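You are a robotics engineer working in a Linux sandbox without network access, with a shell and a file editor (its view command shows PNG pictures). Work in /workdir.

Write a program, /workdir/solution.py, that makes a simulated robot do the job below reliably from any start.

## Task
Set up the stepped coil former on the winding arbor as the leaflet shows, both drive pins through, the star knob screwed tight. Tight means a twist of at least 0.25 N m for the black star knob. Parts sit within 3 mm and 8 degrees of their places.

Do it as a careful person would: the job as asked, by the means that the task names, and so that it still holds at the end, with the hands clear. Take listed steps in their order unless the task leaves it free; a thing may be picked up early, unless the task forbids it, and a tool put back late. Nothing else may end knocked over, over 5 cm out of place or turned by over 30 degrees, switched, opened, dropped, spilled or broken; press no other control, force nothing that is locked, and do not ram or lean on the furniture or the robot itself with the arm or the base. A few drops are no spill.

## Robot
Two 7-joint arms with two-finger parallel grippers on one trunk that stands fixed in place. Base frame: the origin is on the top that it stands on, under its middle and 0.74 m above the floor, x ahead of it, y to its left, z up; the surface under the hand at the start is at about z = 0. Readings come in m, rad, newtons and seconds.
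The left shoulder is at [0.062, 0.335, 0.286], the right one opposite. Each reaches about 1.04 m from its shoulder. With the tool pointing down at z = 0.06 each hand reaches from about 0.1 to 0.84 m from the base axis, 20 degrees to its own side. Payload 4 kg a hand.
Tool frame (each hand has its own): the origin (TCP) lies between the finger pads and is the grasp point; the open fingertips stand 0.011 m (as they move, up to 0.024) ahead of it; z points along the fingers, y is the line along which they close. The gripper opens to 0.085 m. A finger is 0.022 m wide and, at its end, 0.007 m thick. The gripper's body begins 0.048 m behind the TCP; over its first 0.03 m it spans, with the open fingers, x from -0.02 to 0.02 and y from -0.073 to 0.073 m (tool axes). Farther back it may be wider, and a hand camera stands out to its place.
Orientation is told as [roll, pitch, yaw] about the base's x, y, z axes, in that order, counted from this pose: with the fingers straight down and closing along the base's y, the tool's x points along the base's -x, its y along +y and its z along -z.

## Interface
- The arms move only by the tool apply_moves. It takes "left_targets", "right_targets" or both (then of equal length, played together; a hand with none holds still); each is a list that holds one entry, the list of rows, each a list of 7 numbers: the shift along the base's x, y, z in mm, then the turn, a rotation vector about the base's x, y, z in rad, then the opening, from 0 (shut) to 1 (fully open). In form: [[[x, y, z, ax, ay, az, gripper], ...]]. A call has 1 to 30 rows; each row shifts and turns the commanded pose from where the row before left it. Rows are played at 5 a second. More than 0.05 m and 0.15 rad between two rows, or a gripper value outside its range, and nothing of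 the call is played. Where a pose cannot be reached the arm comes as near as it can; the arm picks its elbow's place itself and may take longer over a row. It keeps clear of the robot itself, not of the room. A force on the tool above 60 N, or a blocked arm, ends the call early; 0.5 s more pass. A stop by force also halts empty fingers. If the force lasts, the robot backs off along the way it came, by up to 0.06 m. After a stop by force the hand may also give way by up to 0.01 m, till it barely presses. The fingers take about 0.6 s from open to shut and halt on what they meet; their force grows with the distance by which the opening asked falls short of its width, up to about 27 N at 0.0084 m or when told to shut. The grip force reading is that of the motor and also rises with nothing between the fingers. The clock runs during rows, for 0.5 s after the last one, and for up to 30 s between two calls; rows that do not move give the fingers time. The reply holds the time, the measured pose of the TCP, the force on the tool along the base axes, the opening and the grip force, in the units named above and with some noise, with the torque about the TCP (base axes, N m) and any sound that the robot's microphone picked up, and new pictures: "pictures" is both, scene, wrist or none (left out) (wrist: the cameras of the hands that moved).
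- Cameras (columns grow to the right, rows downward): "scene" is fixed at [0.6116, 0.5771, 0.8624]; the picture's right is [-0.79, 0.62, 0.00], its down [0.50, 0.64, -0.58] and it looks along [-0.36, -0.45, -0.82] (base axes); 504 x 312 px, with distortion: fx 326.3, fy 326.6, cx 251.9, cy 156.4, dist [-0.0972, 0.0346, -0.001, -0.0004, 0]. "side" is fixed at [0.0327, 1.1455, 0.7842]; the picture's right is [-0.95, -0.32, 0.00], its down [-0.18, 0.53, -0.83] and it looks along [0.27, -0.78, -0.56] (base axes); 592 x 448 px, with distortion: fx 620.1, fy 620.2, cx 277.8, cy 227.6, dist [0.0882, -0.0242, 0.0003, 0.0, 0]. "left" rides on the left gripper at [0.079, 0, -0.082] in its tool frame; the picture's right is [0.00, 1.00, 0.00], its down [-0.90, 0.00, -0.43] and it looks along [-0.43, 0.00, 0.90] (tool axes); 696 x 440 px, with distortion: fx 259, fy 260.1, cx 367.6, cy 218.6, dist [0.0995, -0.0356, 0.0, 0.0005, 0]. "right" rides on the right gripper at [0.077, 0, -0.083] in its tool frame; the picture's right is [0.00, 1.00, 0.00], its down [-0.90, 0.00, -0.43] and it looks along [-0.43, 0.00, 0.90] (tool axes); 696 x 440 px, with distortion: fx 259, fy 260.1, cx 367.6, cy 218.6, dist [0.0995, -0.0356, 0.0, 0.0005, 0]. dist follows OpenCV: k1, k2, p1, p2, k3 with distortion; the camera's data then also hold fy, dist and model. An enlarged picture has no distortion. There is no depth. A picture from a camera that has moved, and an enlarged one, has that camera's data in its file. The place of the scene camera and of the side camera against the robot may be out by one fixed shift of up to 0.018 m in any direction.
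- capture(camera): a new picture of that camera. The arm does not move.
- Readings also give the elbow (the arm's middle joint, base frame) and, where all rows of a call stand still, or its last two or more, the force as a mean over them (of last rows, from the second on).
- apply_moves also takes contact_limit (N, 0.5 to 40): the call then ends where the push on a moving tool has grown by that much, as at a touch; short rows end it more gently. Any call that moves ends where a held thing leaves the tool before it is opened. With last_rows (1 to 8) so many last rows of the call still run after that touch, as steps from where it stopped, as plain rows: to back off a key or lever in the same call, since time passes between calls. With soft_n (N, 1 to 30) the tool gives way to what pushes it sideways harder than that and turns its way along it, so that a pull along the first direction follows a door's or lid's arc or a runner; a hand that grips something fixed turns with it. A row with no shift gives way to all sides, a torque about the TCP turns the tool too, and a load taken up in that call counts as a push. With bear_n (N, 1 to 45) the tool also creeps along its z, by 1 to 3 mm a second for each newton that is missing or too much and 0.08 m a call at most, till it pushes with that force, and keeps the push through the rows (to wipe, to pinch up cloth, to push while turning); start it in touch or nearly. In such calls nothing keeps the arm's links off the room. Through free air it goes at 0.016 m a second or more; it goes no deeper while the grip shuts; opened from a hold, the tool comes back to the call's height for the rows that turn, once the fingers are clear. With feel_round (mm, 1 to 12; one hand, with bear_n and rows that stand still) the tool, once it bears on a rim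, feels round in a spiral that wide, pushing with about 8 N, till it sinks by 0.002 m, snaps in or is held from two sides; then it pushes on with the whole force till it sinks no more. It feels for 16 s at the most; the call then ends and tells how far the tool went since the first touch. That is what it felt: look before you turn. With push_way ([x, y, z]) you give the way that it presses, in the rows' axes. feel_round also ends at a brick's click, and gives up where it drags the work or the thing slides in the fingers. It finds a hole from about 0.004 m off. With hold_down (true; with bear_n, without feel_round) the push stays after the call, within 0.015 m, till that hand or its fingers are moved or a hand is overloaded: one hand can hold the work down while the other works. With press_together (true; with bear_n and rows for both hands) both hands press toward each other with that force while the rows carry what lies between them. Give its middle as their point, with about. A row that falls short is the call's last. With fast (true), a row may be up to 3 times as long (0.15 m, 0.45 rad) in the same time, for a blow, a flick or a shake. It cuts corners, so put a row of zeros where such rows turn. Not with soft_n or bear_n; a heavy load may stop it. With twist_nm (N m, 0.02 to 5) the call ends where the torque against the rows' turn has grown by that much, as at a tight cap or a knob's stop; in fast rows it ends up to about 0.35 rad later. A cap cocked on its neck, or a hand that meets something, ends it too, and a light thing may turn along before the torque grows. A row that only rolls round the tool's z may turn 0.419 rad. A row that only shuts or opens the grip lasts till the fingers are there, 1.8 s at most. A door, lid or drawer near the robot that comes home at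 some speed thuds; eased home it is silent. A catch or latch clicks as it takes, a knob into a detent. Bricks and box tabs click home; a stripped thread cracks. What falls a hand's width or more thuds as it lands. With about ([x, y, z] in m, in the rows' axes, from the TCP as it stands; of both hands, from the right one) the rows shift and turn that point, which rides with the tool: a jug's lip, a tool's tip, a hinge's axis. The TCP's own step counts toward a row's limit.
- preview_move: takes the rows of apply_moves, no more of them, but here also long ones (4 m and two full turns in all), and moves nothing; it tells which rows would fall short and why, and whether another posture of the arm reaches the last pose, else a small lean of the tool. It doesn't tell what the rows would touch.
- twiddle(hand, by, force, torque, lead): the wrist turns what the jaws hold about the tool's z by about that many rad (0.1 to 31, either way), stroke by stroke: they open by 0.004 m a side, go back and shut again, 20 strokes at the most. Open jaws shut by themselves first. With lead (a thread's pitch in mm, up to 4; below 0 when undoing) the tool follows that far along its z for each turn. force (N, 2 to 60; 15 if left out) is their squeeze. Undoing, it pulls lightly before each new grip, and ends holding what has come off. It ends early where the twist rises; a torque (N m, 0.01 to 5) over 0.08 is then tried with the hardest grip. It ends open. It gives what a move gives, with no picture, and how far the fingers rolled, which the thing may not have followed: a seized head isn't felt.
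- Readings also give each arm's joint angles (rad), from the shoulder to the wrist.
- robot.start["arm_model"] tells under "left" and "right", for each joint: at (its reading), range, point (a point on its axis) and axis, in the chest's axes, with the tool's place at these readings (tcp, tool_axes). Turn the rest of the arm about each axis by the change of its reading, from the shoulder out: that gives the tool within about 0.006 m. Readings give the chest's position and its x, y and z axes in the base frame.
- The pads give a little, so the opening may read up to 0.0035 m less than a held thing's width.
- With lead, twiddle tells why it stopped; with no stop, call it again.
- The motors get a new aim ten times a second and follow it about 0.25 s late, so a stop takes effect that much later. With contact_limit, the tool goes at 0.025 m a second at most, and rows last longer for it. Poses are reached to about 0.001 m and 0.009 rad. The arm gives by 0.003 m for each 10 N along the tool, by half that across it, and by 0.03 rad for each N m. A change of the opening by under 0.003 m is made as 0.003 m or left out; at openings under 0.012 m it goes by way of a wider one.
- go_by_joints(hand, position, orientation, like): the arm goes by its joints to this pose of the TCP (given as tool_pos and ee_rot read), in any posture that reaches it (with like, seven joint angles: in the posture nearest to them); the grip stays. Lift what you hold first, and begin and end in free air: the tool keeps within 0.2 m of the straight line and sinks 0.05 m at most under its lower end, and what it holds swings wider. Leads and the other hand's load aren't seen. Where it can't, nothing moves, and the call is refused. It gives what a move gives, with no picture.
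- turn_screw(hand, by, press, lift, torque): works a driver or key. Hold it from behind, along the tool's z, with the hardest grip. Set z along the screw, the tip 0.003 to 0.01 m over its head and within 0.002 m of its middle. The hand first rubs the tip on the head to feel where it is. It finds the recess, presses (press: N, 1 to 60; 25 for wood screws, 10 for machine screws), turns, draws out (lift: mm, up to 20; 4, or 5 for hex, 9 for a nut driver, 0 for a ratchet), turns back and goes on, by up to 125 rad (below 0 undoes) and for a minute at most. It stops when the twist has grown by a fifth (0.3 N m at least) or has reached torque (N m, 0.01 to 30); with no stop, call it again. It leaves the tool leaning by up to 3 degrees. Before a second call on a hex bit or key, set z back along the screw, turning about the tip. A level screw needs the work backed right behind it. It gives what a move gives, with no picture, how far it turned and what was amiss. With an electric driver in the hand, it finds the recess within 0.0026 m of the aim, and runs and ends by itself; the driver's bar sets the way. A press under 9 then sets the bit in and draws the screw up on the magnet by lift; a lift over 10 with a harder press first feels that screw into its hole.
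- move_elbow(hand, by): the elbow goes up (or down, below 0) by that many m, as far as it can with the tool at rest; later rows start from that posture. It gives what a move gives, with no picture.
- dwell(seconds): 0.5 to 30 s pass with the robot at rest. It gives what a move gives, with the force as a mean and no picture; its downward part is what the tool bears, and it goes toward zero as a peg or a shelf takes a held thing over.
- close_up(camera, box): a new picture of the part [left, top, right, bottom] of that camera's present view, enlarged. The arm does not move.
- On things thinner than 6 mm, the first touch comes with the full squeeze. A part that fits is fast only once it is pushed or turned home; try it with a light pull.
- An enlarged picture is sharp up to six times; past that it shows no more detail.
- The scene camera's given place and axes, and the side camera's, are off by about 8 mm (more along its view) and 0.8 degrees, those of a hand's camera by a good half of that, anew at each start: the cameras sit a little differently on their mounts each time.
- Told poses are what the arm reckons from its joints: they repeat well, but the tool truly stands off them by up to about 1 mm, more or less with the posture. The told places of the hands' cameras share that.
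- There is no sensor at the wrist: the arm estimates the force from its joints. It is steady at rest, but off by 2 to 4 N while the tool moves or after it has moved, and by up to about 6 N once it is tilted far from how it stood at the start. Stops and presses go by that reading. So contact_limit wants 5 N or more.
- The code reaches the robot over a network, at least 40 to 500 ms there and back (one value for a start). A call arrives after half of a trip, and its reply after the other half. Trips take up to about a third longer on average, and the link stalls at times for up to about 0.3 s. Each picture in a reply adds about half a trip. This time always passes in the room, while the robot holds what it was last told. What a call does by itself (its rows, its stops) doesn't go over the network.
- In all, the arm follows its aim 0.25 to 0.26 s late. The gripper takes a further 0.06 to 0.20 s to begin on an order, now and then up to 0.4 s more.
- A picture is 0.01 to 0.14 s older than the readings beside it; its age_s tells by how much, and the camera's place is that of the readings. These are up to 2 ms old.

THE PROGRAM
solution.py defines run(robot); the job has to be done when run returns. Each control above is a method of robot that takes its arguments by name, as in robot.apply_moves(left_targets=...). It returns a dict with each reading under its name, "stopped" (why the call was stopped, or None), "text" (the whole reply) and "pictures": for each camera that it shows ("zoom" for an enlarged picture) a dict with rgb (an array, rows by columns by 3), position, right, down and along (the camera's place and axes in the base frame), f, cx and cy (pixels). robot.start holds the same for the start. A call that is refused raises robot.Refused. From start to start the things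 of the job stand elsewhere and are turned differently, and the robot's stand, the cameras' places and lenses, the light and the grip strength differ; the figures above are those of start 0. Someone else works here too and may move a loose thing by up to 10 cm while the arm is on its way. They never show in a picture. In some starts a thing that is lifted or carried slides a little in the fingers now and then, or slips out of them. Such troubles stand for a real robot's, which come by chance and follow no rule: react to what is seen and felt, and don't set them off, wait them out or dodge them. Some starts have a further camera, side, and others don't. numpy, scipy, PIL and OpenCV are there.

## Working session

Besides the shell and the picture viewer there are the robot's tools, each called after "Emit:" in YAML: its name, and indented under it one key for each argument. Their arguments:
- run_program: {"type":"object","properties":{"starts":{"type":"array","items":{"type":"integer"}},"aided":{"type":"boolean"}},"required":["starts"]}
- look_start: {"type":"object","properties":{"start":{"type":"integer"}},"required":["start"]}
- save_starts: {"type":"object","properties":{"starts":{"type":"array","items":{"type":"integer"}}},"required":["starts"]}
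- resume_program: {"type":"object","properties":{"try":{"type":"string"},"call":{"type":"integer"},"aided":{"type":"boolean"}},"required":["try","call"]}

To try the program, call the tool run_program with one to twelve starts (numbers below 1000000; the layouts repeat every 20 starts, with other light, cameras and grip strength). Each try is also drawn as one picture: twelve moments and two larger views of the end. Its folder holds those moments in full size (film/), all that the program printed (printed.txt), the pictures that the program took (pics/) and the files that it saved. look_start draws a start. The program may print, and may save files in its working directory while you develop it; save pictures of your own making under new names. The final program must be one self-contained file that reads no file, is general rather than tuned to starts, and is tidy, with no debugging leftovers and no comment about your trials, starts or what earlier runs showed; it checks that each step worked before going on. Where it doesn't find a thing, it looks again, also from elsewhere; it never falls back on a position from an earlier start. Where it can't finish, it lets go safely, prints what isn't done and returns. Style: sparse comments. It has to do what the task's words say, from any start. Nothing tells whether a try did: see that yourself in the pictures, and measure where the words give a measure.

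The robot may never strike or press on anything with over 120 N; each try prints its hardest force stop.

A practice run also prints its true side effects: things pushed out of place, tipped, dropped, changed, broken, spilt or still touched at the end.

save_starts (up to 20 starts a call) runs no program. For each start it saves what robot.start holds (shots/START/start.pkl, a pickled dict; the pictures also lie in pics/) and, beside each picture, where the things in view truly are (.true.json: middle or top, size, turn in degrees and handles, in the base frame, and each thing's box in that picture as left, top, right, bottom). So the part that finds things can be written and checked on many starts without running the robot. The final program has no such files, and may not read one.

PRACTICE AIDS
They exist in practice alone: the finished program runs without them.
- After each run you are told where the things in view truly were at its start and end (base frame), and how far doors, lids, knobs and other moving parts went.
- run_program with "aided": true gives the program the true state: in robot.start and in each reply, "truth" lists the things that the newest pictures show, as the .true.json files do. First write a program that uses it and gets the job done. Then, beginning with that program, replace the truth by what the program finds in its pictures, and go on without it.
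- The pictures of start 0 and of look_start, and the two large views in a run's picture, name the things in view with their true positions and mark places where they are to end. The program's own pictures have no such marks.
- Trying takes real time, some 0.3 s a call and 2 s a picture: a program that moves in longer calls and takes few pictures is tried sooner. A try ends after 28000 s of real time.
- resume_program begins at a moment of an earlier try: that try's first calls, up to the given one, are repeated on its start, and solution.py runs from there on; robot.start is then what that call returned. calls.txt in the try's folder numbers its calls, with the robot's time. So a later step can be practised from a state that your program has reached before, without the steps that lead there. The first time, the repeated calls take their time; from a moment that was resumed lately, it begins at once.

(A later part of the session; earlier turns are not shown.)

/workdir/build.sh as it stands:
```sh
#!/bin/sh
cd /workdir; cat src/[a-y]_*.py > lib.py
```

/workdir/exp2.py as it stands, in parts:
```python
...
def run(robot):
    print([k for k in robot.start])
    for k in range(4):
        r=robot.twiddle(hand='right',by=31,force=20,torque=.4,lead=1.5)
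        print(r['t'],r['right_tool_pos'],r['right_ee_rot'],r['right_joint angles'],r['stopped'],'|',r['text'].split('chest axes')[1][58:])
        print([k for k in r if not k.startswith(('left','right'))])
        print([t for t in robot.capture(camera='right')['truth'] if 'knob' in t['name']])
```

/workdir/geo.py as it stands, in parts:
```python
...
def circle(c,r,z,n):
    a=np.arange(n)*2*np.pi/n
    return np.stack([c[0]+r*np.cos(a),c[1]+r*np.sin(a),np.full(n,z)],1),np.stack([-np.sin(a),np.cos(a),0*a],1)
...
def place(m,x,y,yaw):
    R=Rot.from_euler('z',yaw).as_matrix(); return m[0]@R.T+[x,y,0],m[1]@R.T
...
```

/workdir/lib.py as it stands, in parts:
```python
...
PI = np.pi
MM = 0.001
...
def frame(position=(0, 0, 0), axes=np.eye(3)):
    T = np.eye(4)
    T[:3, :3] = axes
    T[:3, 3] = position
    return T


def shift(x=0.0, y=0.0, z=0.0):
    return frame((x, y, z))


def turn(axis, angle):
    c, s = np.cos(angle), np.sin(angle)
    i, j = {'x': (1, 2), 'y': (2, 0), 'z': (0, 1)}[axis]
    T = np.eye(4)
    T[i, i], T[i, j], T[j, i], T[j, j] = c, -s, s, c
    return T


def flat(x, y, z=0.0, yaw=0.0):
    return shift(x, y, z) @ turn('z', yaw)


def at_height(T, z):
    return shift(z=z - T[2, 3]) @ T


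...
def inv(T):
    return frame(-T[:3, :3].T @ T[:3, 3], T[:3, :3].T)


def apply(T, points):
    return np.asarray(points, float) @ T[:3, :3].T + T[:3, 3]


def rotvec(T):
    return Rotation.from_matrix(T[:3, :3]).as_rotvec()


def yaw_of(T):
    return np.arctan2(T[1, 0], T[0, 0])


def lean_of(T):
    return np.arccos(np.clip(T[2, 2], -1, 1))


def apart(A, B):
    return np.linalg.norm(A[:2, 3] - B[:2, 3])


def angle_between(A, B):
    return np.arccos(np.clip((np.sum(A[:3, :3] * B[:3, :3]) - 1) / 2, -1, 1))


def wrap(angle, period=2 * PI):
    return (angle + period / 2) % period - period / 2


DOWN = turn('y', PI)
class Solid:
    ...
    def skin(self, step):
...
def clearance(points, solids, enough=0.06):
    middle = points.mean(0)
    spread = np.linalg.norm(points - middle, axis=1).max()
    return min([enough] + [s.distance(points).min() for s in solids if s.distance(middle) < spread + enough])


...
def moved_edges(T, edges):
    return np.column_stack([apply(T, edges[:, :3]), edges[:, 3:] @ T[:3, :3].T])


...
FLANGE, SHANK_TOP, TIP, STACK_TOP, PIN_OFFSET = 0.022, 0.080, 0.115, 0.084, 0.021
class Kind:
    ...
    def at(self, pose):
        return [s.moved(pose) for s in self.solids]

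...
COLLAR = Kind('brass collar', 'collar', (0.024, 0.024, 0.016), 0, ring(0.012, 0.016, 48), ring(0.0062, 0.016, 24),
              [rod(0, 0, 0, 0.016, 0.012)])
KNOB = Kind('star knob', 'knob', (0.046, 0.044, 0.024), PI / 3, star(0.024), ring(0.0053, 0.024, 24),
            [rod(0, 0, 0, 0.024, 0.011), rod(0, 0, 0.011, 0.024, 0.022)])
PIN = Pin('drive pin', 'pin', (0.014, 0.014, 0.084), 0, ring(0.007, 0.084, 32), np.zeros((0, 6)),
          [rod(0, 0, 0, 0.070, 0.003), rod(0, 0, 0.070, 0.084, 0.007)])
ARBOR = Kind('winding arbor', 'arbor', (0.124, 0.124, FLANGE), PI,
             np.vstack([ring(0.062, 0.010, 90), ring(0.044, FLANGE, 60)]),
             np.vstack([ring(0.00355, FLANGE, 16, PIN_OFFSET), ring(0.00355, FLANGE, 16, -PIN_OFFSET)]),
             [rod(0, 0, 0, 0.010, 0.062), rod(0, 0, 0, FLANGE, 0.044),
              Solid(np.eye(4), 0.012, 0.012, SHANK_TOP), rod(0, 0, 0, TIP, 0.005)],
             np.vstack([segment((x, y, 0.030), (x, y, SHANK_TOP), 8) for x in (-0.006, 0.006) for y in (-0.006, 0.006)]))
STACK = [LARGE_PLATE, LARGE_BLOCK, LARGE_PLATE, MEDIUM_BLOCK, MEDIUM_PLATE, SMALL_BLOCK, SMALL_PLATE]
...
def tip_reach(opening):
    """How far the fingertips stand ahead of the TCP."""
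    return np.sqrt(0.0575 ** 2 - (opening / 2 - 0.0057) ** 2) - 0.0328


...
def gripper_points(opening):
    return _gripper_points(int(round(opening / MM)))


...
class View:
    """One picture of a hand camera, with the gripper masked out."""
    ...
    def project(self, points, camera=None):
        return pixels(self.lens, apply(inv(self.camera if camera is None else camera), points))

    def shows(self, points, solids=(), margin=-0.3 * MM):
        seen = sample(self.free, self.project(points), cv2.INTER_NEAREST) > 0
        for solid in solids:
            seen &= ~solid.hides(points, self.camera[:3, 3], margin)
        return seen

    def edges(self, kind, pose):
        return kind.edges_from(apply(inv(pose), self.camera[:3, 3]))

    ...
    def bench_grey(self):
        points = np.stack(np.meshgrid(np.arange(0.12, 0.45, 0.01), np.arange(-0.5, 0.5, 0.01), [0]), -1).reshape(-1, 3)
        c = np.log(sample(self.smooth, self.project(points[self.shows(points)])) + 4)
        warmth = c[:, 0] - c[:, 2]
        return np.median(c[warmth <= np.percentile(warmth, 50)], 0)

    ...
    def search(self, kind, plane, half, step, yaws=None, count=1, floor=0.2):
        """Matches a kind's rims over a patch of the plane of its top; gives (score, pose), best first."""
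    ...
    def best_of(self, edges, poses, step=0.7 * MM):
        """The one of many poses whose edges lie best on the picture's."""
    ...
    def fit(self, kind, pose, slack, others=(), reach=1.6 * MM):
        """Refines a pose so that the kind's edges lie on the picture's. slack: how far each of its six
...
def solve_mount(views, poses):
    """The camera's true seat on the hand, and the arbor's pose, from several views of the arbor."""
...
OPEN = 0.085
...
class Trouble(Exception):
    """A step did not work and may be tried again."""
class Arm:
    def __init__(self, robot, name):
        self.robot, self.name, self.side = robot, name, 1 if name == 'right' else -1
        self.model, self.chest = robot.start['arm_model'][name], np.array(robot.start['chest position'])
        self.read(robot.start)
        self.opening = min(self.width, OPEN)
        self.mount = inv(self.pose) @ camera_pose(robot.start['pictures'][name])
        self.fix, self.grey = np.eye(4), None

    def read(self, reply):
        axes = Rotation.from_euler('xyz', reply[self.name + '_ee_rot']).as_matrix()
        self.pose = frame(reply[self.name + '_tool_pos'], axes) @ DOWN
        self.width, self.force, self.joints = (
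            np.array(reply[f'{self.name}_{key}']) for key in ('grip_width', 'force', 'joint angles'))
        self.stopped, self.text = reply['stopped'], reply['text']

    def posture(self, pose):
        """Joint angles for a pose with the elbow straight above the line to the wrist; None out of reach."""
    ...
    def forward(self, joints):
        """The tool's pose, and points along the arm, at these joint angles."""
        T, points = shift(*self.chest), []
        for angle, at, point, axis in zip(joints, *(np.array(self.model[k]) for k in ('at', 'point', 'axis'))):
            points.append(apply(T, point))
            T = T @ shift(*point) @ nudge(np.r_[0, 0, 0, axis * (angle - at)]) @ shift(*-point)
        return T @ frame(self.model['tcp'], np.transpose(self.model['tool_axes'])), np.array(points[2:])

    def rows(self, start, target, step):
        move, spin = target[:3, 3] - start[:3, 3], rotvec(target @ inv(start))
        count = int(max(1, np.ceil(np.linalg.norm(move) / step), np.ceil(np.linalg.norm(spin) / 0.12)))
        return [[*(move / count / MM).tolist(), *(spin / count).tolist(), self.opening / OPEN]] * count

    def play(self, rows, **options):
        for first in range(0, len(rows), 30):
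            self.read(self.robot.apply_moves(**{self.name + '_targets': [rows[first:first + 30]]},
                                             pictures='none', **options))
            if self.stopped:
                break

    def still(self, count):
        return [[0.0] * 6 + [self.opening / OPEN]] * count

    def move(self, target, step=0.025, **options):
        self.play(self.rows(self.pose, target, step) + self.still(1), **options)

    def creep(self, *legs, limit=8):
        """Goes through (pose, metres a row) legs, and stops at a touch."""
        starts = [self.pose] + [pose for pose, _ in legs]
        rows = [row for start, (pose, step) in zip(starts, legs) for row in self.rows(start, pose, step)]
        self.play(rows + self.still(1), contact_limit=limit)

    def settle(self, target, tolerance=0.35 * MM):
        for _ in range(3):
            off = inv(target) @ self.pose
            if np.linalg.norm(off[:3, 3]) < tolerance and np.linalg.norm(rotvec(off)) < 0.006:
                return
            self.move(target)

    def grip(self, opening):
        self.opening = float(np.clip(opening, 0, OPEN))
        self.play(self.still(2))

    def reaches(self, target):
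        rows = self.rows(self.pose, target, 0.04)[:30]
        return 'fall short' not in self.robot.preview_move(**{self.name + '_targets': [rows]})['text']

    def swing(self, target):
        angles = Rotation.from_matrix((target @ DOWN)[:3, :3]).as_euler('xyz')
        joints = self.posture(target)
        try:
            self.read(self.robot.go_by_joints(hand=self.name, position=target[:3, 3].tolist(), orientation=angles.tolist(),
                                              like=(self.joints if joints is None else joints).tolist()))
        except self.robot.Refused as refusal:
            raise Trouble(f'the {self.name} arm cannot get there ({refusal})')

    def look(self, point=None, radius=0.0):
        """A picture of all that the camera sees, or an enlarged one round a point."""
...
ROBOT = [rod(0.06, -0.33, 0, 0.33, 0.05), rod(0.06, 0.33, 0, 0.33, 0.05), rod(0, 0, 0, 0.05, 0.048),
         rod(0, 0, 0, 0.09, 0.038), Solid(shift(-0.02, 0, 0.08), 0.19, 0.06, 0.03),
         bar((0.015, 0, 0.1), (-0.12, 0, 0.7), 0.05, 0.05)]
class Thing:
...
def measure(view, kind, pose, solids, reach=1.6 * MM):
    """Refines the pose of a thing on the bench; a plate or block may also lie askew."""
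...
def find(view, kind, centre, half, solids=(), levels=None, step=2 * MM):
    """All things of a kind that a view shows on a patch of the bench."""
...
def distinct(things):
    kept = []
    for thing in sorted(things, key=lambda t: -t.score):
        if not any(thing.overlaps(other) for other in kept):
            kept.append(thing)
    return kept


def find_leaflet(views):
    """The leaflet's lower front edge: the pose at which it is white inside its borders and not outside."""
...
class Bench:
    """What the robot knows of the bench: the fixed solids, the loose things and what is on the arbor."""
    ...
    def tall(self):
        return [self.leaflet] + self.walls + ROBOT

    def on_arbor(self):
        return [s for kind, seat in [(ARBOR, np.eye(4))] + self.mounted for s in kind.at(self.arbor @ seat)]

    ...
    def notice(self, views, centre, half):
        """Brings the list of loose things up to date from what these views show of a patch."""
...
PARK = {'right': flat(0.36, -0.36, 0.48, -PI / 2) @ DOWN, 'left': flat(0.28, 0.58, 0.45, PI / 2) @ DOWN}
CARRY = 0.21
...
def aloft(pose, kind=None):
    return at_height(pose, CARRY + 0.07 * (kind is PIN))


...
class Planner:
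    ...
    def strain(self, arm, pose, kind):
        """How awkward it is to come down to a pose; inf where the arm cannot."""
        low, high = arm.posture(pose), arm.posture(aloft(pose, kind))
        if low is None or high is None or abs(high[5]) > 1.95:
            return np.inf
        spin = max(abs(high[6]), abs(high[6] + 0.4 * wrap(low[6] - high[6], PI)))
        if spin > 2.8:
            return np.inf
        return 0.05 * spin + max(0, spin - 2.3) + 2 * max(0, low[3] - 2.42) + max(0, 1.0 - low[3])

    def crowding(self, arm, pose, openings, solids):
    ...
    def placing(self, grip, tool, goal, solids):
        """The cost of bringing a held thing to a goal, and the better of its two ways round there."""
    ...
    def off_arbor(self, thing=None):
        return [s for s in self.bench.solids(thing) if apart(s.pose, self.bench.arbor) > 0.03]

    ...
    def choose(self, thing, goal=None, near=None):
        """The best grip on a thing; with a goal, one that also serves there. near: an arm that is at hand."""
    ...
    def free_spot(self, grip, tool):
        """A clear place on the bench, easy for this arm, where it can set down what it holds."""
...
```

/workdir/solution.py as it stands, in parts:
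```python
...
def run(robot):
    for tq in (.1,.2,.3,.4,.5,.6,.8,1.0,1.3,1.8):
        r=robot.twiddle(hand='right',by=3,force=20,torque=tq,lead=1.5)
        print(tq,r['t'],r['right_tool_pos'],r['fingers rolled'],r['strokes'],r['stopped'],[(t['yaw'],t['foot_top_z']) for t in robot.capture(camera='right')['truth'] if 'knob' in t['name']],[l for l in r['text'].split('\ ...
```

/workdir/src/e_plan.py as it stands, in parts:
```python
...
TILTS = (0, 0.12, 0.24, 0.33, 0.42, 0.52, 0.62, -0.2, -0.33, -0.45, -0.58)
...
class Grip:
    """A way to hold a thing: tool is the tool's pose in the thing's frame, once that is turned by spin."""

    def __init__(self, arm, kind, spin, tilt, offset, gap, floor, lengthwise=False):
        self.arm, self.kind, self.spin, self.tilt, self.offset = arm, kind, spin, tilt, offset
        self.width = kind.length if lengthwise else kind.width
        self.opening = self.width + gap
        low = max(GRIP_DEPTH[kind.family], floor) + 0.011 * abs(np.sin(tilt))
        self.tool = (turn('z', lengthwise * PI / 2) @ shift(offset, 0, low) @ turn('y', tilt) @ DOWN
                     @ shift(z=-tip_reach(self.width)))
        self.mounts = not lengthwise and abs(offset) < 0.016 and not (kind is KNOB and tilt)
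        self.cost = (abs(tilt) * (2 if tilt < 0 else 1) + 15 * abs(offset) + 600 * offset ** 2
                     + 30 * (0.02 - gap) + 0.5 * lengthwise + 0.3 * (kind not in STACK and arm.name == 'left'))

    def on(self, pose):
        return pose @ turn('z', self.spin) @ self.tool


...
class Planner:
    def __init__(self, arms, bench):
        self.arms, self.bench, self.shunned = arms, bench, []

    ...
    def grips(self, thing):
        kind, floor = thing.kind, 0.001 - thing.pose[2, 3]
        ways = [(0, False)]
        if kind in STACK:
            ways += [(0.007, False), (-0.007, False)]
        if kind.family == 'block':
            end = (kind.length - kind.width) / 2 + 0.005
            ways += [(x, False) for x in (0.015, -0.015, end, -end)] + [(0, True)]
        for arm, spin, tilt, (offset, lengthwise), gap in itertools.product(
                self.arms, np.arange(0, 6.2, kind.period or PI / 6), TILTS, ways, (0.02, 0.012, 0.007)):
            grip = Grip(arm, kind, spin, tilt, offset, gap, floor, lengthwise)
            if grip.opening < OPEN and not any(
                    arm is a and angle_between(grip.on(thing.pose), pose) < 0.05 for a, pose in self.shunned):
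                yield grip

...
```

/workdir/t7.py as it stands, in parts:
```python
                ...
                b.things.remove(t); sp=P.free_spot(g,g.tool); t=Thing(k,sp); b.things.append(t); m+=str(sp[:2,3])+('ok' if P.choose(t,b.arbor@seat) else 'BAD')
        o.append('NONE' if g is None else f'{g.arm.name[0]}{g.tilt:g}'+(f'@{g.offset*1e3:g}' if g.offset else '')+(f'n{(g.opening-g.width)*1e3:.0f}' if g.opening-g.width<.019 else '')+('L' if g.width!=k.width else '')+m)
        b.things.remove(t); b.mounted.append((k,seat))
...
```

```bash
cd /workdir && python - <<'E'
import re
p='src/e_plan.py'; s=open(p).read()
s=s.replace('''    def __init__(self, arm, kind, spin, tilt, offset, gap, floor, lengthwise=False):
        self.arm, self.kind, self.spin, self.tilt, self.offset = arm, kind, spin, tilt, offset
''','''    def __init__(self, arm, kind, spin, tilt, offset, gap, floor, lengthwise=False, roll=0.0):
        self.arm, self.kind, self.spin, self.tilt, self.offset, self.roll = arm, kind, spin, tilt, offset, roll
''')
s=s.replace('''                     + 30 * (0.02 - gap) + 0.5 * lengthwise + 0.3 * (kind not in STACK and arm.name == 'left'))

    def on(self, pose):
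        return pose @ turn('z', self.spin) @ self.tool
''','''                     + 30 * (0.02 - gap) + 0.5 * lengthwise + 8 * abs(roll))

    def on(self, pose):
        return pose @ flat(0, 0, self.width / 2 * abs(self.roll), self.spin) @ turn('x', self.roll) @ self.tool

    def load(self):
        """Points on the held thing, in the tool's frame."""
        return apply(inv(self.tool), np.vstack([s.skin(0.01) for s in self.kind.solids]))
''')
s=s.replace('''        ways = [(0, False)]
        if kind in STACK:
            ways += [(0.007, False), (-0.007, False)]
        if kind.family == 'block':
            end = (kind.length - kind.width) / 2 + 0.005
            ways += [(x, False) for x in (0.015, -0.015, end, -end)] + [(0, True)]
        for arm, spin, tilt, (offset, lengthwise), gap in itertools.product(
                self.arms, np.arange(0, 6.2, kind.period or PI / 6), TILTS, ways, (0.02, 0.012, 0.007)):
            grip = Grip(arm, kind, spin, tilt, offset, gap, floor, lengthwise)
''','''        ways = [(0, False, 0)]
        if kind in STACK:
            ways += [(0.007, False, 0), (-0.007, False, 0)]
        if kind.family == 'block':
            end = (kind.length - kind.width) / 2 + 0.005
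            ways += [(x, False, 0) for x in (0.015, -0.015, end, -end)] + [(0, True, 0)]
            ways += [(x, False, roll) for x in (0, end, -end) for roll in (0.17, -0.17)]
        for arm, spin, tilt, (offset, lengthwise, roll), gap in itertools.product(
                self.arms, np.arange(0, 6.2, kind.period or PI / 6), TILTS, ways, (0.02, 0.012, 0.007)):
            grip = Grip(arm, kind, spin, tilt, offset, gap, floor, lengthwise, roll)
''')
open(p,'w').write(s)
s=open('t7.py').read().replace("+('L' if g.width!=k.width else '')","+('L' if g.width!=k.width else '')+(f'R{g.roll}' if g.roll else '')")
open('t7.py','w').write(s)
E
sh build.sh; python t7.py
```

```text
0 r0.42 r-0.2@-15 l0.42 r0 l0 l0.62@15 l0 r0 r0 r0 l0 4.9
1 r0.42 r0.42 r0.42 r0 r0.33 r0 r0 l0 r0 l0 r0 1.8
2 r0.42 l0.42 r0.42 l0.52 r0.24 r0n12 r0 l0 r0 r0 r0 2.5
3 r0.42 r0.33@7 r0.42 r-0.2 r0 r0 l0 r0 r0 r0 l0 1.7
4 r0.42 r-0.2@-15 l0.42 r0 l0 r0 l0 r0 r0 r0 l0 2.3
5 l0.42 l0.42 r0.42 r0 r0 r0 l0 r0 r0 r0 r0 2.1
6 r0.42 l0.42 r0.42 r0 r0.12 r0 r0 r0 r0 r0 l0 1.9
7 r0.42 l0.42 r0.42 r0 l0 l0 r0 l0 r0 l0.42 r0 2.6
8 r0.42 r0.42 r0.42 r-0.58n7R-0.17 l0 r0 r0 r0 r0 r0 r0 4.8
9 r0.42 l0.24@15 r0.42 r0 r0 l0 r0 l0 r0 l0 r0 2.6
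10 r0.42 l0.42 r0.42 l0 l0 r0 r0 r0 r0 r0 r0 2.2
11 r0.42 l0.42 l0.42 l0 l0.12 l0 l0 r0 r0 r0 l0 1.9
12 r0.42 l0.42 r0.42 l0.24 r0 l0 l0 r0 r0 r0 l0 2.3
13 r0.42 l0.42 r0.42 r0 r0.24 r0 r0 r0 r0 l0 r0 1.9
14 r0.42 r0.42 r0.42 r0 r0 r0 l0 r0 r0 r0 l0 1.7
15 r0.42 r0.42 r0.42 r0 r0 r0 l0 r0 r0 l0 l0 1.9
16 r0.42 l0.42 r0.42 r0 r0 l0 r0 r0 r0 l0 r0 1.9
17 r0.42 l0.42 l0.42 r-0.2 l0 r0 l0 r0 r0 l-0.2 r0 2.3
18 r0.42 r0.42 r0.42 l0 r0 r0 l0 r0 r0 r0 l0 1.8
19 r0.42 r0.42 r0.42 l0 r0 r-0.58 r0 r0 r0 l0 r0 2.2
```

```bash
cd /workdir && python - <<'E'
p='src/e_plan.py'; s=open(p).read()
s=s.replace('''        return 0.05 * spin + max(0, spin - 2.3) + 2 * max(0, low[3] - 2.42) + max(0, 1.0 - low[3])
''','''        across = max(0, arm.side * pose[1, 3])
        return 0.05 * spin + max(0, spin - 2.3) + 2 * max(0, low[3] - 2.42) + max(0, 1.0 - low[3]) + across
''')
open(p,'w').write(s)
p='src/c_arm.py'; s=open(p).read()
s=s.replace('''        self.fix, self.grey = np.eye(4), None
''','''        self.fix, self.grey, self.hold = np.eye(4), None, None
''')
s=s.replace('''            if self.stopped:
                break

''','''            if self.stopped:
                break
        self.check_hold()

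    def check_hold(self):
        if self.hold and self.stopped:
            self.width = self.robot.dwell(seconds=0.8)[self.name + '_grip_width']
        if self.hold and abs(self.width - self.hold.width) > 0.005:
            name, self.hold = self.hold.kind.name, None
            raise Trouble(f'the {name} slipped out of the fingers')

''')
s=s.replace('''        self.play(self.rows(self.pose, target, step) + self.still(1), **options)
''','''        self.play(self.rows(self.pose, target, step) + self.still(1), **options)
        if self.stopped:
            raise Trouble(f'the {self.name} arm was stopped: {self.stopped}')
''')
s=s.replace('''            raise Trouble(f'the {self.name} arm cannot get there ({refusal})')
''','''            raise Trouble(f'the {self.name} arm cannot get there: {refusal}')
        self.check_hold()
        if self.stopped:
            raise Trouble(f'the {self.name} arm was stopped: {self.stopped}')
''')
s=s.replace('''    def grip(self, opening):
        self.opening = float(np.clip(opening, 0, OPEN))
''','''    def grip(self, opening):
        self.opening, self.hold = float(np.clip(opening, 0, OPEN)), None
''')
open(p,'w').write(s)
E
cat > src/f_work.py <<'E'


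# ---------------------------------------------------------------- getting about and looking round

# Hand, x, y, yaw. The first three cover the bench; the others are for a second look.
LOOKOUTS = [(0, 0.33, -0.30, -1.57), (1, 0.33, 0.27, 1.57), (0, 0.33, 0.0, -1.57),
            (0, 0.30, -0.36, -0.3), (0, 0.30, -0.12, -2.7), (1, 0.30, 0.10, 0.3), (1, 0.36, 0.42, 2.7)]
WHOLE_BENCH = np.array([0.34, -0.05]), (0.33, 0.62)


class Workplace:
    def __init__(self, robot):
        self.robot, self.arms = robot, [Arm(robot, 'right'), Arm(robot, 'left')]
        self.bench = self.planner = None

    def clear_way(self, arm, stops):
        """Whether hand and load stay clear of everything on the way through these joint angles."""
        points = np.vstack([gripper_points(arm.opening)[::4]] + ([arm.hold.load()] if arm.hold else []))
        solids = self.bench.solids()
        poses = [arm.forward(q)[0] for a, b in zip(stops, stops[1:]) for q in np.linspace(a, b, 24)]
        room = np.array([clearance(apply(pose, points), solids, 0.025) for pose in poses])
        return room.min() > min(room[0], room[-1]) - 0.004

    def fly(self, arm, target):
        """Goes up, over to the place by the joints, and down."""
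        if self.bench is None:
            return arm.swing(target)
        floor = aloft(target, arm.hold and arm.hold.kind)[2, 3]
        for height in floor + np.array([0, 0.05, 0.1]):
            if arm.pose[2, 3] < height - 0.01:
                arm.move(at_height(arm.pose, height))
            end = arm.posture(at_height(target, max(height, target[2, 3])))
            if end is None:
                break
            middle = arm.posture(flat(0.33, -0.15 * arm.side, height + 0.05) @ DOWN)[:6]
            for route in ([end], [np.r_[middle, arm.joints[6]], np.r_[middle, end[6]], end]):
                if self.clear_way(arm, [arm.joints] + route):
                    for joints in route[:-1]:
                        arm.swing(arm.forward(joints)[0])
                    arm.swing(at_height(target, max(height, target[2, 3])))
                    return arm.move(target) if target[2, 3] < height else None
        raise Trouble(f'there is no clear way for the {arm.name} arm')

    def park(self, arm):
        if np.linalg.norm((arm.pose - PARK[arm.name])[:3, 3]) > 0.02:
            self.fly(arm, PARK[arm.name])

    def travel(self, arm, target):
        self.park(self.arms[arm is self.arms[0]])
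        self.fly(arm, target)

    def look_out(self, hand, x, y, yaw):
        arm = self.arms[hand]
        (self.travel if self.bench or abs(y) < 0.2 else self.fly)(arm, flat(x, y, 0.33, yaw) @ DOWN)
        view = arm.look()
        if arm.grey is None:
            view.grey = arm.grey = view.bench_grey()
        return view

    def survey(self):
        """Finds the leaflet's stand and the arbor, sets the cameras right on the arbor, and lists the parts."""
        left, views = self.arms[1], []
        left.move(flat(0.33, max(0.3, left.pose[1, 3]), 0.33) @ DOWN)
        for lookout in LOOKOUTS:
            views.append(self.look_out(*lookout))
            leaflet = find_leaflet(views) if len(views) > 2 else None
            if leaflet is not None:
                screens = Bench(np.eye(4), leaflet).tall()[:1] + ROBOT
                arbors = distinct(thing for view in views for thing in
                                  find(view, ARBOR, (0.35, 0), (0.2, 0.3), screens, (-0.008, 0, 0.008)))
                if arbors:
                    break
        else:
            raise Trouble('the arbor and the leaflet were not found')
        self.bench = Bench(at_height(arbors[0].pose, 0), leaflet)
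        self.planner = Planner(self.arms, self.bench)
        first, second = (self.calibrate(arm) for arm in self.arms)
        self.bench.arbor = second @ turn('z', wrap(yaw_of(first) - yaw_of(second), PI) / 2)
        for view, (hand, *_) in zip(views, LOOKOUTS):
            view.camera = view.told @ self.arms[hand].fix
        self.bench.notice(views, *WHOLE_BENCH)

    def calibrate(self, arm):
        """Finds how the camera sits on the hand, from views of the arbor from three sides."""
        for height in (0.16, 0.19, 0.22):
            views, poses = [], []
            for yaw in (0.3, 1.57, 2.9):
                over = flat(*self.bench.arbor[:2, 3], height, -arm.side * yaw) @ DOWN
                arm.swing(over) if views else self.travel(arm, over)
                views.append(arm.look(apply(self.bench.arbor, (0, 0, 0.02)), 0.085))
                pose = spot_arbor(views[-1], self.bench.arbor, 0.03)
                poses.append(pose @ turn('z', PI) if poses and angle_between(pose, poses[0]) > PI / 2 else pose)
            fix, arbor, share = solve_mount(views, poses)
            if share > 0.5:
                arm.fix, self.bench.arbor = fix, arbor
                return arbor
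        raise Trouble(f'the {arm.name} camera gives no steady view of the arbor')

    def seek(self, kind):
        """The known things of a kind; where there is none, it looks round till it finds one."""
        for lookout in [None] + LOOKOUTS:
            if lookout:
                self.bench.notice([self.look_out(*lookout)], *WHOLE_BENCH)
            things = [thing for thing in self.bench.things if thing.kind is kind]
            if things:
                return things
        raise Trouble(f'no {kind.name} is to be seen')


def spot_arbor(view, near, half):
    """The bare arbor's pose in a view whose camera may be a little out of place."""
    found = [hit for z in np.arange(-0.012, 0.013, 0.006) for hit in
             view.search(ARBOR, flat(*near[:2, 3], FLANGE + z), (half, half), MM, [0.0], floor=0)]
    slack = (5 * MM, 5 * MM, 5 * MM, 0.005, 0.005)
    pose = view.fit(ARBOR, max(found, key=lambda hit: hit[0])[1], slack + (0,), reach=2.5 * MM)[0]
    turned = np.array([pose @ turn('z', yaw) for yaw in np.arange(0, PI, 0.04)])
    return view.fit(ARBOR, view.best_of(ARBOR.edges[len(ARBOR.outline):], turned), slack + (0.05,))[0]
E
cat > src/g_job.py <<'E'


# ---------------------------------------------------------------- the job

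COLLAR_SEAT, KNOB_SEAT, PIN_SEAT, THREAD_START, PITCH = STACK_TOP, 0.100, 0.014, 0.1095, 1.5
HEIGHTS = FLANGE + np.cumsum([0] + [kind.height for kind in STACK])
STEPS = ([(kind, shift(z=z)) for kind, z in zip(STACK, HEIGHTS)]
         + [(PIN, shift(x, 0, PIN_SEAT)) for x in (PIN_OFFSET, -PIN_OFFSET)]
         + [(COLLAR, shift(z=COLLAR_SEAT)), (KNOB, shift(z=KNOB_SEAT))])


class Job(Workplace):
    def plan(self, kind, goal, near):
        things = sorted(self.seek(kind), key=lambda thing: apart(thing.pose, near.pose if near else goal))
        for aim in (goal, None):
            for thing in things:
                grip = self.planner.choose(thing, aim, near)
                if grip:
                    grip.mounts = aim is not None
                    return thing, grip
        self.bench.things.remove(things[0])
        raise Trouble(f'the hands cannot get at the {kind.name}')

    def approach(self, kind, goal):
        """Brings a hand over a thing of this kind, with a grip that suits what the hand's camera shows."""
        near = None
        for _ in range(6):
            thing, grip = self.plan(kind, goal, near)
            arm, pose = grip.arm, grip.on(thing.pose)
            if arm is near and apart(arm.pose, pose) < 0.02 and angle_between(arm.pose, pose) < 0.3:
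                arm.move(aloft(pose))
                if arm.reaches(pose):
                    return thing, grip
                self.planner.shunned.append((arm, pose))
            else:
                arm.opening, near = OPEN, arm
                self.travel(arm, aloft(pose))
                arm.grip(OPEN)
                self.bench.notice([arm.look()], thing.pose[:3, 3], (0.16, 0.16))
        raise Trouble(f'no way was found to take the {kind.name}')

    def take(self, thing, grip):
        arm, kind = grip.arm, thing.kind
        tips = apply(grip.on(thing.pose), (0, 0, tip_reach(grip.opening)))[2]
        rise = shift(z=max(0.036, thing.pose[2, 3] + kind.height + 0.014) - tips)
        arm.opening = grip.opening
        arm.move(rise @ grip.on(thing.pose))
        view = arm.look(apply(thing.pose, (0, 0, kind.height)), kind.length / 2 + 0.02)
        pose, share = measure(view, kind, thing.pose, self.bench.solids(thing), 3 * MM)
        if share < 0.45:
            raise Trouble(f'the {kind.name} is no longer where it was')
        thing.pose, pose = pose, grip.on(pose)
        arm.settle(rise @ pose, 0.6 * MM)
        arm.creep((pose, 0.004))
        if arm.pose[2, 3] > pose[2, 3] + 0.003:
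            self.planner.shunned.append((arm, pose))
            raise Trouble(f'the fingers met something on the way to the {kind.name}')
        arm.grip(0)
        if abs(arm.width - grip.width) > 0.004:
            arm.grip(grip.opening)
            raise Trouble(f'the fingers did not get the {kind.name}')
        arm.hold = grip
        self.bench.things.remove(thing)
        arm.move(shift(z=0.045 if kind is PIN else 0.015) @ pose, 0.008)

    def check_load(self, arm):
        """Sees how the held thing now sits in the fingers, and tells by how much that has changed."""
        grip, kind = arm.hold, arm.hold.kind
        view = arm.look(apply(arm.pose @ inv(grip.tool), (0, 0, kind.height / 2)), max(kind.length, kind.height) / 2 + 0.02)
        before = view.tool @ inv(grip.tool)
        slack = (3 * MM, 0.5 * MM, 3 * MM, 0.01, 0.05, 0.3 if kind is KNOB else 0.01)
        pose, share = view.fit(kind, before, slack, reach=2 * MM)
        if share < 0.6:
            slides = np.array([view.tool @ shift(x, 0, z) @ turn('y', a) @ inv(grip.tool) for x, z, a in itertools.product(
                np.arange(-0.012, 0.0121, 0.0015), np.arange(-0.006, 0.0151, 0.0015), np.arange(-0.4, 0.41, 0.04))])
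            pose, share = max([(pose, share), view.fit(kind, view.best_of(view.edges(kind, before), slides), slack)],
                              key=lambda fit: fit[1])
        if share < 0.4:
            raise Trouble(f'the {kind.name} cannot be made out in the fingers')
        if kind is KNOB:
            pose = pose @ turn('z', -yaw_of(inv(before) @ pose))
        grip.tool = inv(pose) @ view.tool
        return np.linalg.norm((pose - before)[:3, 3]) + 0.05 * angle_between(pose, before)

    def sight_arbor(self, arm, hover):
        """Measures the arbor afresh, from a place beside it where the load does not hide it."""
        bench, grip = self.bench, arm.hold
        camera = hover @ arm.mount
        ray = camera[:3, :3] @ (0, -0.1 if grip.kind not in STACK else -0.44, 1)
        aim = camera[:3, 3] + ray * (0.02 - camera[2, 3]) / ray[2]
        self.travel(arm, shift(*(bench.arbor[:2, 3] - aim[:2])) @ hover)
        view = arm.look(apply(bench.arbor, (0, 0, 0.03)), 0.085)
        load = grip.kind.at(view.tool @ inv(grip.tool))
        pose, share = view.fit(ARBOR, bench.arbor, (3 * MM, 3 * MM, MM, 0, 0, 0), bench.on_arbor() + load, 2.5 * MM)
        if share < 0.45:
            raise Trouble('the arbor is not where it was')
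        bench.arbor = pose
        if grip.kind is PIN:
            plate, share = view.fit(STACK[-1], pose @ shift(z=HEIGHTS[-2]), (MM, MM, 0.5 * MM, 0, 0, 0.03),
                                    bench.on_arbor()[-2:] + load)
            return flat(*plate[:2, 3], pose[2, 3], yaw_of(plate)) if share > 0.45 else pose
        return pose

    def best_way(self, grip, seat):
        """The seat, turned so that the arm is best placed there."""
        arm, goal = grip.arm, self.bench.arbor @ seat
        if grip.kind is KNOB:
            ways = [(arm.posture(goal @ turn('z', a) @ grip.tool), a) for a in np.arange(0, 2 * PI, 0.1)]
            return seat @ turn('z', min((abs(q[6] - 1.5 * arm.side), a) for q, a in ways if q is not None)[1])
        way = self.planner.placing(grip, grip.tool, goal, self.planner.off_arbor())[1]
        if way is None:
            raise Trouble(f'the {grip.kind.name} sits too badly in the fingers')
        return inv(self.bench.arbor) @ way

    def thread_on(self, arm, seat):
        """Lowers the held thing over the arbor's shank, or a pin into its holes, as far as the fingers can follow."""
        grip, kind = arm.hold, arm.hold.kind
        seat = self.best_way(grip, seat)
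        mouth = STACK_TOP if kind is PIN else TIP
        for _ in range(4):
            arbor = self.sight_arbor(arm, self.bench.arbor @ at_height(seat, TIP + 0.02) @ grip.tool)
            arm.move(arbor @ at_height(seat, TIP + 0.012) @ grip.tool)
            for _ in range(4):
                arm.move(arbor @ at_height(seat, mouth + 0.006) @ grip.tool)
                if self.check_load(arm) < 0.002:
                    break
            arm.settle(arbor @ at_height(seat, mouth + 0.006) @ grip.tool)
            end = self.release_pose(grip, arbor @ (at_height(seat, THREAD_START) if kind is KNOB else seat))
            if not arm.reaches(end):
                raise Trouble(f'the {arm.name} arm cannot reach the seat of the {kind.name}')
            arm.creep((end, 0.004))
            if arm.pose[2, 3] < end[2, 3] + 0.0025:
                return arbor @ seat
            arm.move(arbor @ at_height(seat, TIP + 0.012) @ grip.tool, 0.01)
        raise Trouble(f'the {kind.name} does not go on')

    def release_pose(self, grip, goal):
        """The tool's lowest pose over a goal at which the fingers are still clear of what lies under it."""
        under = [s for s in self.bench.on_arbor() if s.size[2] < 0.05]
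        points = apply(goal @ grip.tool, gripper_points(grip.width))
        lift = next((z for z in np.arange(0.0005, 0.012, 0.0005) if clearance(points + (0, 0, z), under) > MM), 0.012)
        return shift(z=lift) @ goal @ grip.tool

    def let_go(self, arm, height=0.17):
        arm.grip(arm.hold.width + 0.012 if arm.hold else arm.opening)
        arm.move(shift(z=0.02) @ arm.pose, 0.008)
        arm.move(at_height(arm.pose, max(height, arm.pose[2, 3])))

    def put_aside(self, arm):
        grip = arm.hold
        spot = self.planner.free_spot(grip, grip.tool)
        if spot is None:
            raise Trouble(f'there is no room to put the {grip.kind.name} down')
        self.travel(arm, shift(z=0.03) @ spot @ grip.tool)
        arm.creep((shift(z=0.004 if grip.kind.family == 'plate' else 0.0005) @ spot @ grip.tool, 0.004))
        self.let_go(arm)
        self.bench.things.append(Thing(grip.kind, spot))

    def is_seated(self, arm, kind, goal):
        arm.grip(OPEN)
        view = arm.look(apply(goal, (0, 0, kind.height)), kind.length / 2 + 0.025)
        if kind is KNOB:
            goal = view.best_of(kind.edges, np.array([goal @ turn('z', a) for a in np.arange(0, kind.period, 0.04)]))
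        pose, share = view.fit(kind, goal, (MM, MM, 4 * MM, 0.03, 0.03, 0.05 if kind.period else 0), self.bench.on_arbor())
        return share > 0.5 and np.linalg.norm((pose - goal)[:3, 3]) < 0.003 and lean_of(pose) < 0.07

    def twiddle(self, arm, by, torque):
        arm.hold = None
        arm.read(self.robot.twiddle(hand=arm.name, by=by, force=20, torque=torque, lead=PITCH))
        arm.opening = min(OPEN, float(arm.width))
        return bool(arm.stopped)

    def screw_down(self, arm, goal):
        """Runs the knob down by half turns until it bears, then tightens it."""
        start = arm.pose
        for _ in range(20):
            seated = self.twiddle(arm, 3.0, 0.15)
            arm.move(at_height(start, arm.pose[2, 3]))
            if seated:
                break
        else:
            raise Trouble('the knob does not come down')
        if not self.twiddle(arm, 1.2, 0.38):
            raise Trouble('the knob does not get tight')

    def install(self, kind, seat):
        thing, grip = self.approach(kind, self.bench.arbor @ seat)
        self.take(thing, grip)
        arm = grip.arm
        if not grip.mounts:
            self.put_aside(arm)
            return False
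        goal = self.thread_on(arm, seat)
        if kind is KNOB:
            self.screw_down(arm, goal)
        self.let_go(arm)
        if not self.is_seated(arm, kind, goal):
            raise Trouble(f'the {kind.name} is not on its seat')
        return True

    def recover(self):
        for arm in self.arms:
            if arm.pose[2, 3] < CARRY - 0.01:
                arm.move(aloft(arm.pose, arm.hold and arm.hold.kind), 0.012)
            if arm.hold:
                self.put_aside(arm)

    def build(self):
        self.survey()
        for kind, seat in STEPS:
            for _ in range(8):
                try:
                    self.recover() if _ else None
                    if self.install(kind, seat):
                        break
                except Trouble as trouble:
                    print(f'Trying again: {trouble}.')
            else:
                raise Trouble(f'the {kind.name} could not be put on')
            self.bench.mounted.append((kind, seat))
            self.planner.shunned.clear()


def run(robot):
    job = Job(robot)
    try:
        job.build()
        print('The coil former is set up and the knob is tight.')
    except Trouble as trouble:
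        print(f'Not done: {trouble}.')
    for arm in job.arms:
        job.park(arm)
E
cat > dbg.py <<'E'


# ==== debug hooks
import time as _time, pickle as _pickle, sys as _sys
np.set_printoptions(precision=1, suppress=True, linewidth=200)
_LOG = open('log.txt', 'w'); _S = {'n': 0, 'truth': [], 't': 0, 'calls': 0, 'views': {}}
def _log(*a): print(f"[{_S['calls']}|{_S['t']:.0f}]", *a, file=_LOG, flush=True)
_print = print
def print(*a, **k):
    _print(*a, **k)
    if 'file' not in k: _log('PRINT', *a)
def _p(T): return f"{T[:3,3]*1e3} y{np.degrees(yaw_of(T)):.1f} l{np.degrees(lean_of(T)):.1f}"
class _Rob:
    def __init__(s, r): s.r = r; s.start = r.start; s.Refused = r.Refused
    def __getattr__(s, n):
        f = getattr(s.r, n)
        def g(**k):
            _S['calls'] += 1
            try: r = f(**k)
            except s.r.Refused as e: _log('REFUSED', n, e); raise
            _S['t'] = r.get('t', _S['t'])
            if r.get('truth'): _S['truth'] = r['truth']
            snd = [l for l in r['text'].split('\n') if 'sound' in l or 'heard' in l or 'short' in l or 'reach' in l and 'every row' not in l]
            if r.get('stopped') or snd: _log('  call', n, r.get('stopped'), snd)
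            if n == 'twiddle': _log('  twiddle', r.get('fingers rolled'), r.get('strokes'), np.array(r[k['hand']+'_tool_pos'])*1e3, r[k['hand']+'_joint angles'], r[k['hand']+'_force'])
            return r
        return g
_look = Arm.look
def _l(s, *a):
    v = _look(s, *a); _S['n'] += 1; v.n = _S['n']; v.by = _sys._getframe(1).f_code.co_name
    v.name = f"v{v.n:03d}_{v.by}"
    _pickle.dump(dict(pic={**v.lens, 'rgb': cv2.imencode('.png', v.lens['rgb'])[1]}, fix=s.fix, tool=v.tool, opening=float(s.width), grey=s.grey, hand=s.name, truth=_S['truth'],
                      hold=s.hold and (s.hold.kind.name, s.hold.tool)), open(v.name + '.pkl', 'wb'))
    _log('  look', v.name, s.name)
    return v
Arm.look = _l
_fit = View.fit
def _f(s, kind, pose, slack, others=(), reach=1.6*MM):
    p, q = _fit(s, kind, pose, slack, others, reach)
    who = [_sys._getframe(i).f_code.co_name for i in (1, 2)]
    if 'find' not in who:
        d = inv(pose) @ p; tr = ''
        ts = [t for t in _S['truth'] if kind.name.split()[-1] in t['name'] and kind.name.split()[0] in t['name']]
        if ts:
            c = apply(p, (0, 0, {'arbor': .0575}.get(kind.family, kind.height/2)))
            t = min(ts, key=lambda t: np.linalg.norm(c - t['centre'])); tr = f"err {(c - t['centre'])*1e3} {wrap(np.degrees(yaw_of(p)) - t['yaw'], 180):.1f}"
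        _log('    fit', who[0], kind.name, f'{q:.2f}', 'd', d[:3, 3]*1e3, np.degrees(rotvec(d)), '->', _p(p), tr)
        im = s.rgb.astype(np.uint8)[:, :, ::-1].copy(); E = moved_edges(p, s.edges(kind, p)); E = E[s.shows(E[:, :3], kind.at(p) + list(others))]
        if len(E):
            for u in s.project(E[:, :3]): cv2.circle(im, tuple(np.round(u*16).astype(int).tolist()), 16, (0, 255, 0), -1, cv2.LINE_AA, 4)
        cv2.imwrite(s.name + '.jpg', im)
    return p, q
View.fit = _f
def _wrap(cls, name, show):
    f = getattr(cls, name)
    def g(s, *a, **k):
        t0 = _time.process_time(); r = f(s, *a, **k); _log(name, show(s, a, r), f'cpu {_time.process_time()-t0:.1f}'); return r
    setattr(cls, name, g)
_wrap(Job, 'plan', lambda s, a, r: f"{r[0].kind.name} {_p(r[0].pose)} {r[1].arm.name} spin {r[1].spin:.1f} tilt {r[1].tilt} off {r[1].offset} gap {r[1].opening-r[1].width:.3f} roll {r[1].roll} mounts {r[1].mounts}")
_wrap(Bench, 'notice', lambda s, a, r: ' '.join(f"{t.kind.name[0]}{t.kind.family[:2]}({t.pose[0,3]*1e3:.0f},{t.pose[1,3]*1e3:.0f},{t.pose[2,3]*1e3:.0f}|{t.score:.1f})" for t in s.things))
_wrap(Workplace, 'calibrate', lambda s, a, r: f"{a[0].name} {_p(r)} fix {a[0].fix[:3,3]*1e3} {rotvec(a[0].fix)*1e3}")
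_wrap(Arm, 'creep', lambda s, a, r: f"{s.name} off {(s.pose-a[-1][0])[:3,3]*1e3} F {s.force} {s.stopped}")
_wrap(Job, 'is_seated', lambda s, a, r: f"{a[1].name} {r}")
_run = run
def run(robot): _run(_Rob(robot))
E
cat > build.sh <<'E'
#!/bin/sh
cd /workdir; cat src/[a-y]_*.py > lib.py; cat lib.py dbg.py > solution.py
E
sh build.sh; python t7.py | cut -c1-120; python -c "import lib"
```

```text
0 r0.42 r0.24@15 l0.42 l0 l0 l0.62@15 l0 r0 r0 r0 l0 4.7
1 r0.42 r0.42 l0.33@7 r0 r0.33 r0 l0 r0 r0 l0 r0 2.0
2 r0.42 r-0.2@-15 l0.33@7 l0.52 r0.24 r0n12 l0 r0 r0 r0 r0 2.6
3 r0.42 r0.33@7 r0.42 r-0.2 r0 r0 l0 r0 r0 r0 l0 1.8
4 l0.33@7 r-0.2@-15 l0.42 r0 l0 r0 l0 r0 r0 r0 l0 2.0
5 r0.42 r-0.2@-15 l0.42 r0 l0 r0 r0 r0 r0 r0 r0 2.1
6 r0.42 r0.42 l0.33@7 l0 r0.12 r0 l0 r0 r0 r0 l0 2.0
7 l0.33@7 r0.33@7 l0.42 r0 l0 l0 l0 r0 r0 l0.42 r0 2.5
8 l0.33@7 r0.42 l0.42 r-0.58n7R-0.17 l0 r0 l0 r0 r0 r0 r0 4.7
9 r0.42 l0.24@15 l0.33@7 r0 r0 l0 l0 r0 r0 r0 r0 2.5
10 l0.33@7 l0.42 l0.42 r0 l0 r0 l0 r0 r0 r0 r0 2.3
11 r0.42 r0.33@7 l0.42 r0 l0.12 l0 l0 r0 r0 r0 l0 1.8
12 l0.33@7 l0.42 l0.42 r-0.2 l0 l0 l0 r0 r0 r0 r0 2.1
13 r0.42 l0.42 l0.33@7 r0 r0.24 r0 l0 r0 r0 l0 r0 2.1
14 r0.42 r0.42 r0.42 r0 r0 r0 r0 r0 r0 r0 r0 1.9
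15 r0.42 r0.42 r0.42 r0 r0 r0 l0 r0 r0 r0 r0 1.9
16 r0.42 r0.33@7 l0.42 r0 r0 l0 r0 r0 r0 r0 r0 2.1
17 l0.33@7 l0.42 l0.42 r-0.2 l0 r0 l0 r0 r0 l-0.2 r0 2.1
18 r0.42 r0.42 r0.42 r0 r0 r0 l0 r0 r0 r0 l0 1.9
19 r0.42 r0.42 l0.33@7 l0 r0 r-0.58 l0 r0 r0 l0 r0 2.2
```

Emit:
run_program:
  starts: [21]
  aided: true

```text
start 21: the program ran to its end; ended at 1145 s after 528 calls; force stops 0; side effects: none; picture: runs/013_start21/film.png
truly, at the start (base frame, m): large cheek plate middle [0.225, 0.259, 0.019], turned -92.0 degrees; large former block middle [0.173, -0.02, 0.007], turned 128.0 degrees; large cheek plate middle [0.32, 0.4, 0.019], turned -92.0 degrees; medium former block middle [0.131, 0.097, 0.007], turned 94.0 degrees; medium cheek plate middle [0.23, 0.403, 0.019], turned -92.0 degrees; small former block middle [0.461, -0.254, 0.007], turned -94.0 degrees; small cheek plate middle [0.315, 0.256, 0.019], turned -92.0 degrees; red-headed drive pin middle [0.401, -0.113, 0.046], turned -90.0 degrees; red-headed drive pin middle [0.4, -0.157, 0.046], turned -90.0 degrees; brass collar middle [0.275, -0.221, 0.008], turned -103.0 degrees; black star knob middle [0.355, -0.229, 0.012], turned 113.0 degrees; coil former leaflet middle [0.544, 0.153, 0.133], turned -103.0 degrees; winding arbor middle [0.32, 0.04, 0.058], turned -90.0 degrees; small blue-ended wire reel middle [0.645, 0.47, 0.031], turned -90.0 degrees; small black-ended wire reel middle [0.66, 0.57, 0.04], turned -90.0 degrees; ribbed plywood board middle [0.272, 0.329, 0.008], turned -92.0 degrees
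truly, at the end (base frame, m): large cheek plate middle [0.32, 0.04, 0.024], turned -90.0 degrees; large former block middle [0.32, 0.04, 0.034], turned 90.0 degrees; large cheek plate middle [0.32, 0.04, 0.043], turned 90.0 degrees; medium former block middle [0.32, 0.04, 0.053], turned 90.0 degrees; medium cheek plate middle [0.32, 0.04, 0.062], turned -90.0 degrees; small former block middle [0.32, 0.04, 0.072], turned -90.0 degrees; small cheek plate middle [0.32, 0.04, 0.081], turned -90.0 degrees; red-headed drive pin middle [0.321, 0.061, 0.056], turned 1.0 degrees; red-headed drive pin middle [0.321, 0.019, 0.056], turned -31.0 degrees; brass collar middle [0.32, 0.04, 0.092], turned -133.0 degrees; black star knob middle [0.32, 0.04, 0.112], turned -143.0 degrees
Trying again: the medium former block slipped out of the fingers.
Trying again: the hands cannot get at the medium cheek plate.
Trying again: the hands cannot get at the medium cheek plate.
Trying again: the medium cheek plate slipped out of the fingers.
The coil former is set up and the knob is tight.
```

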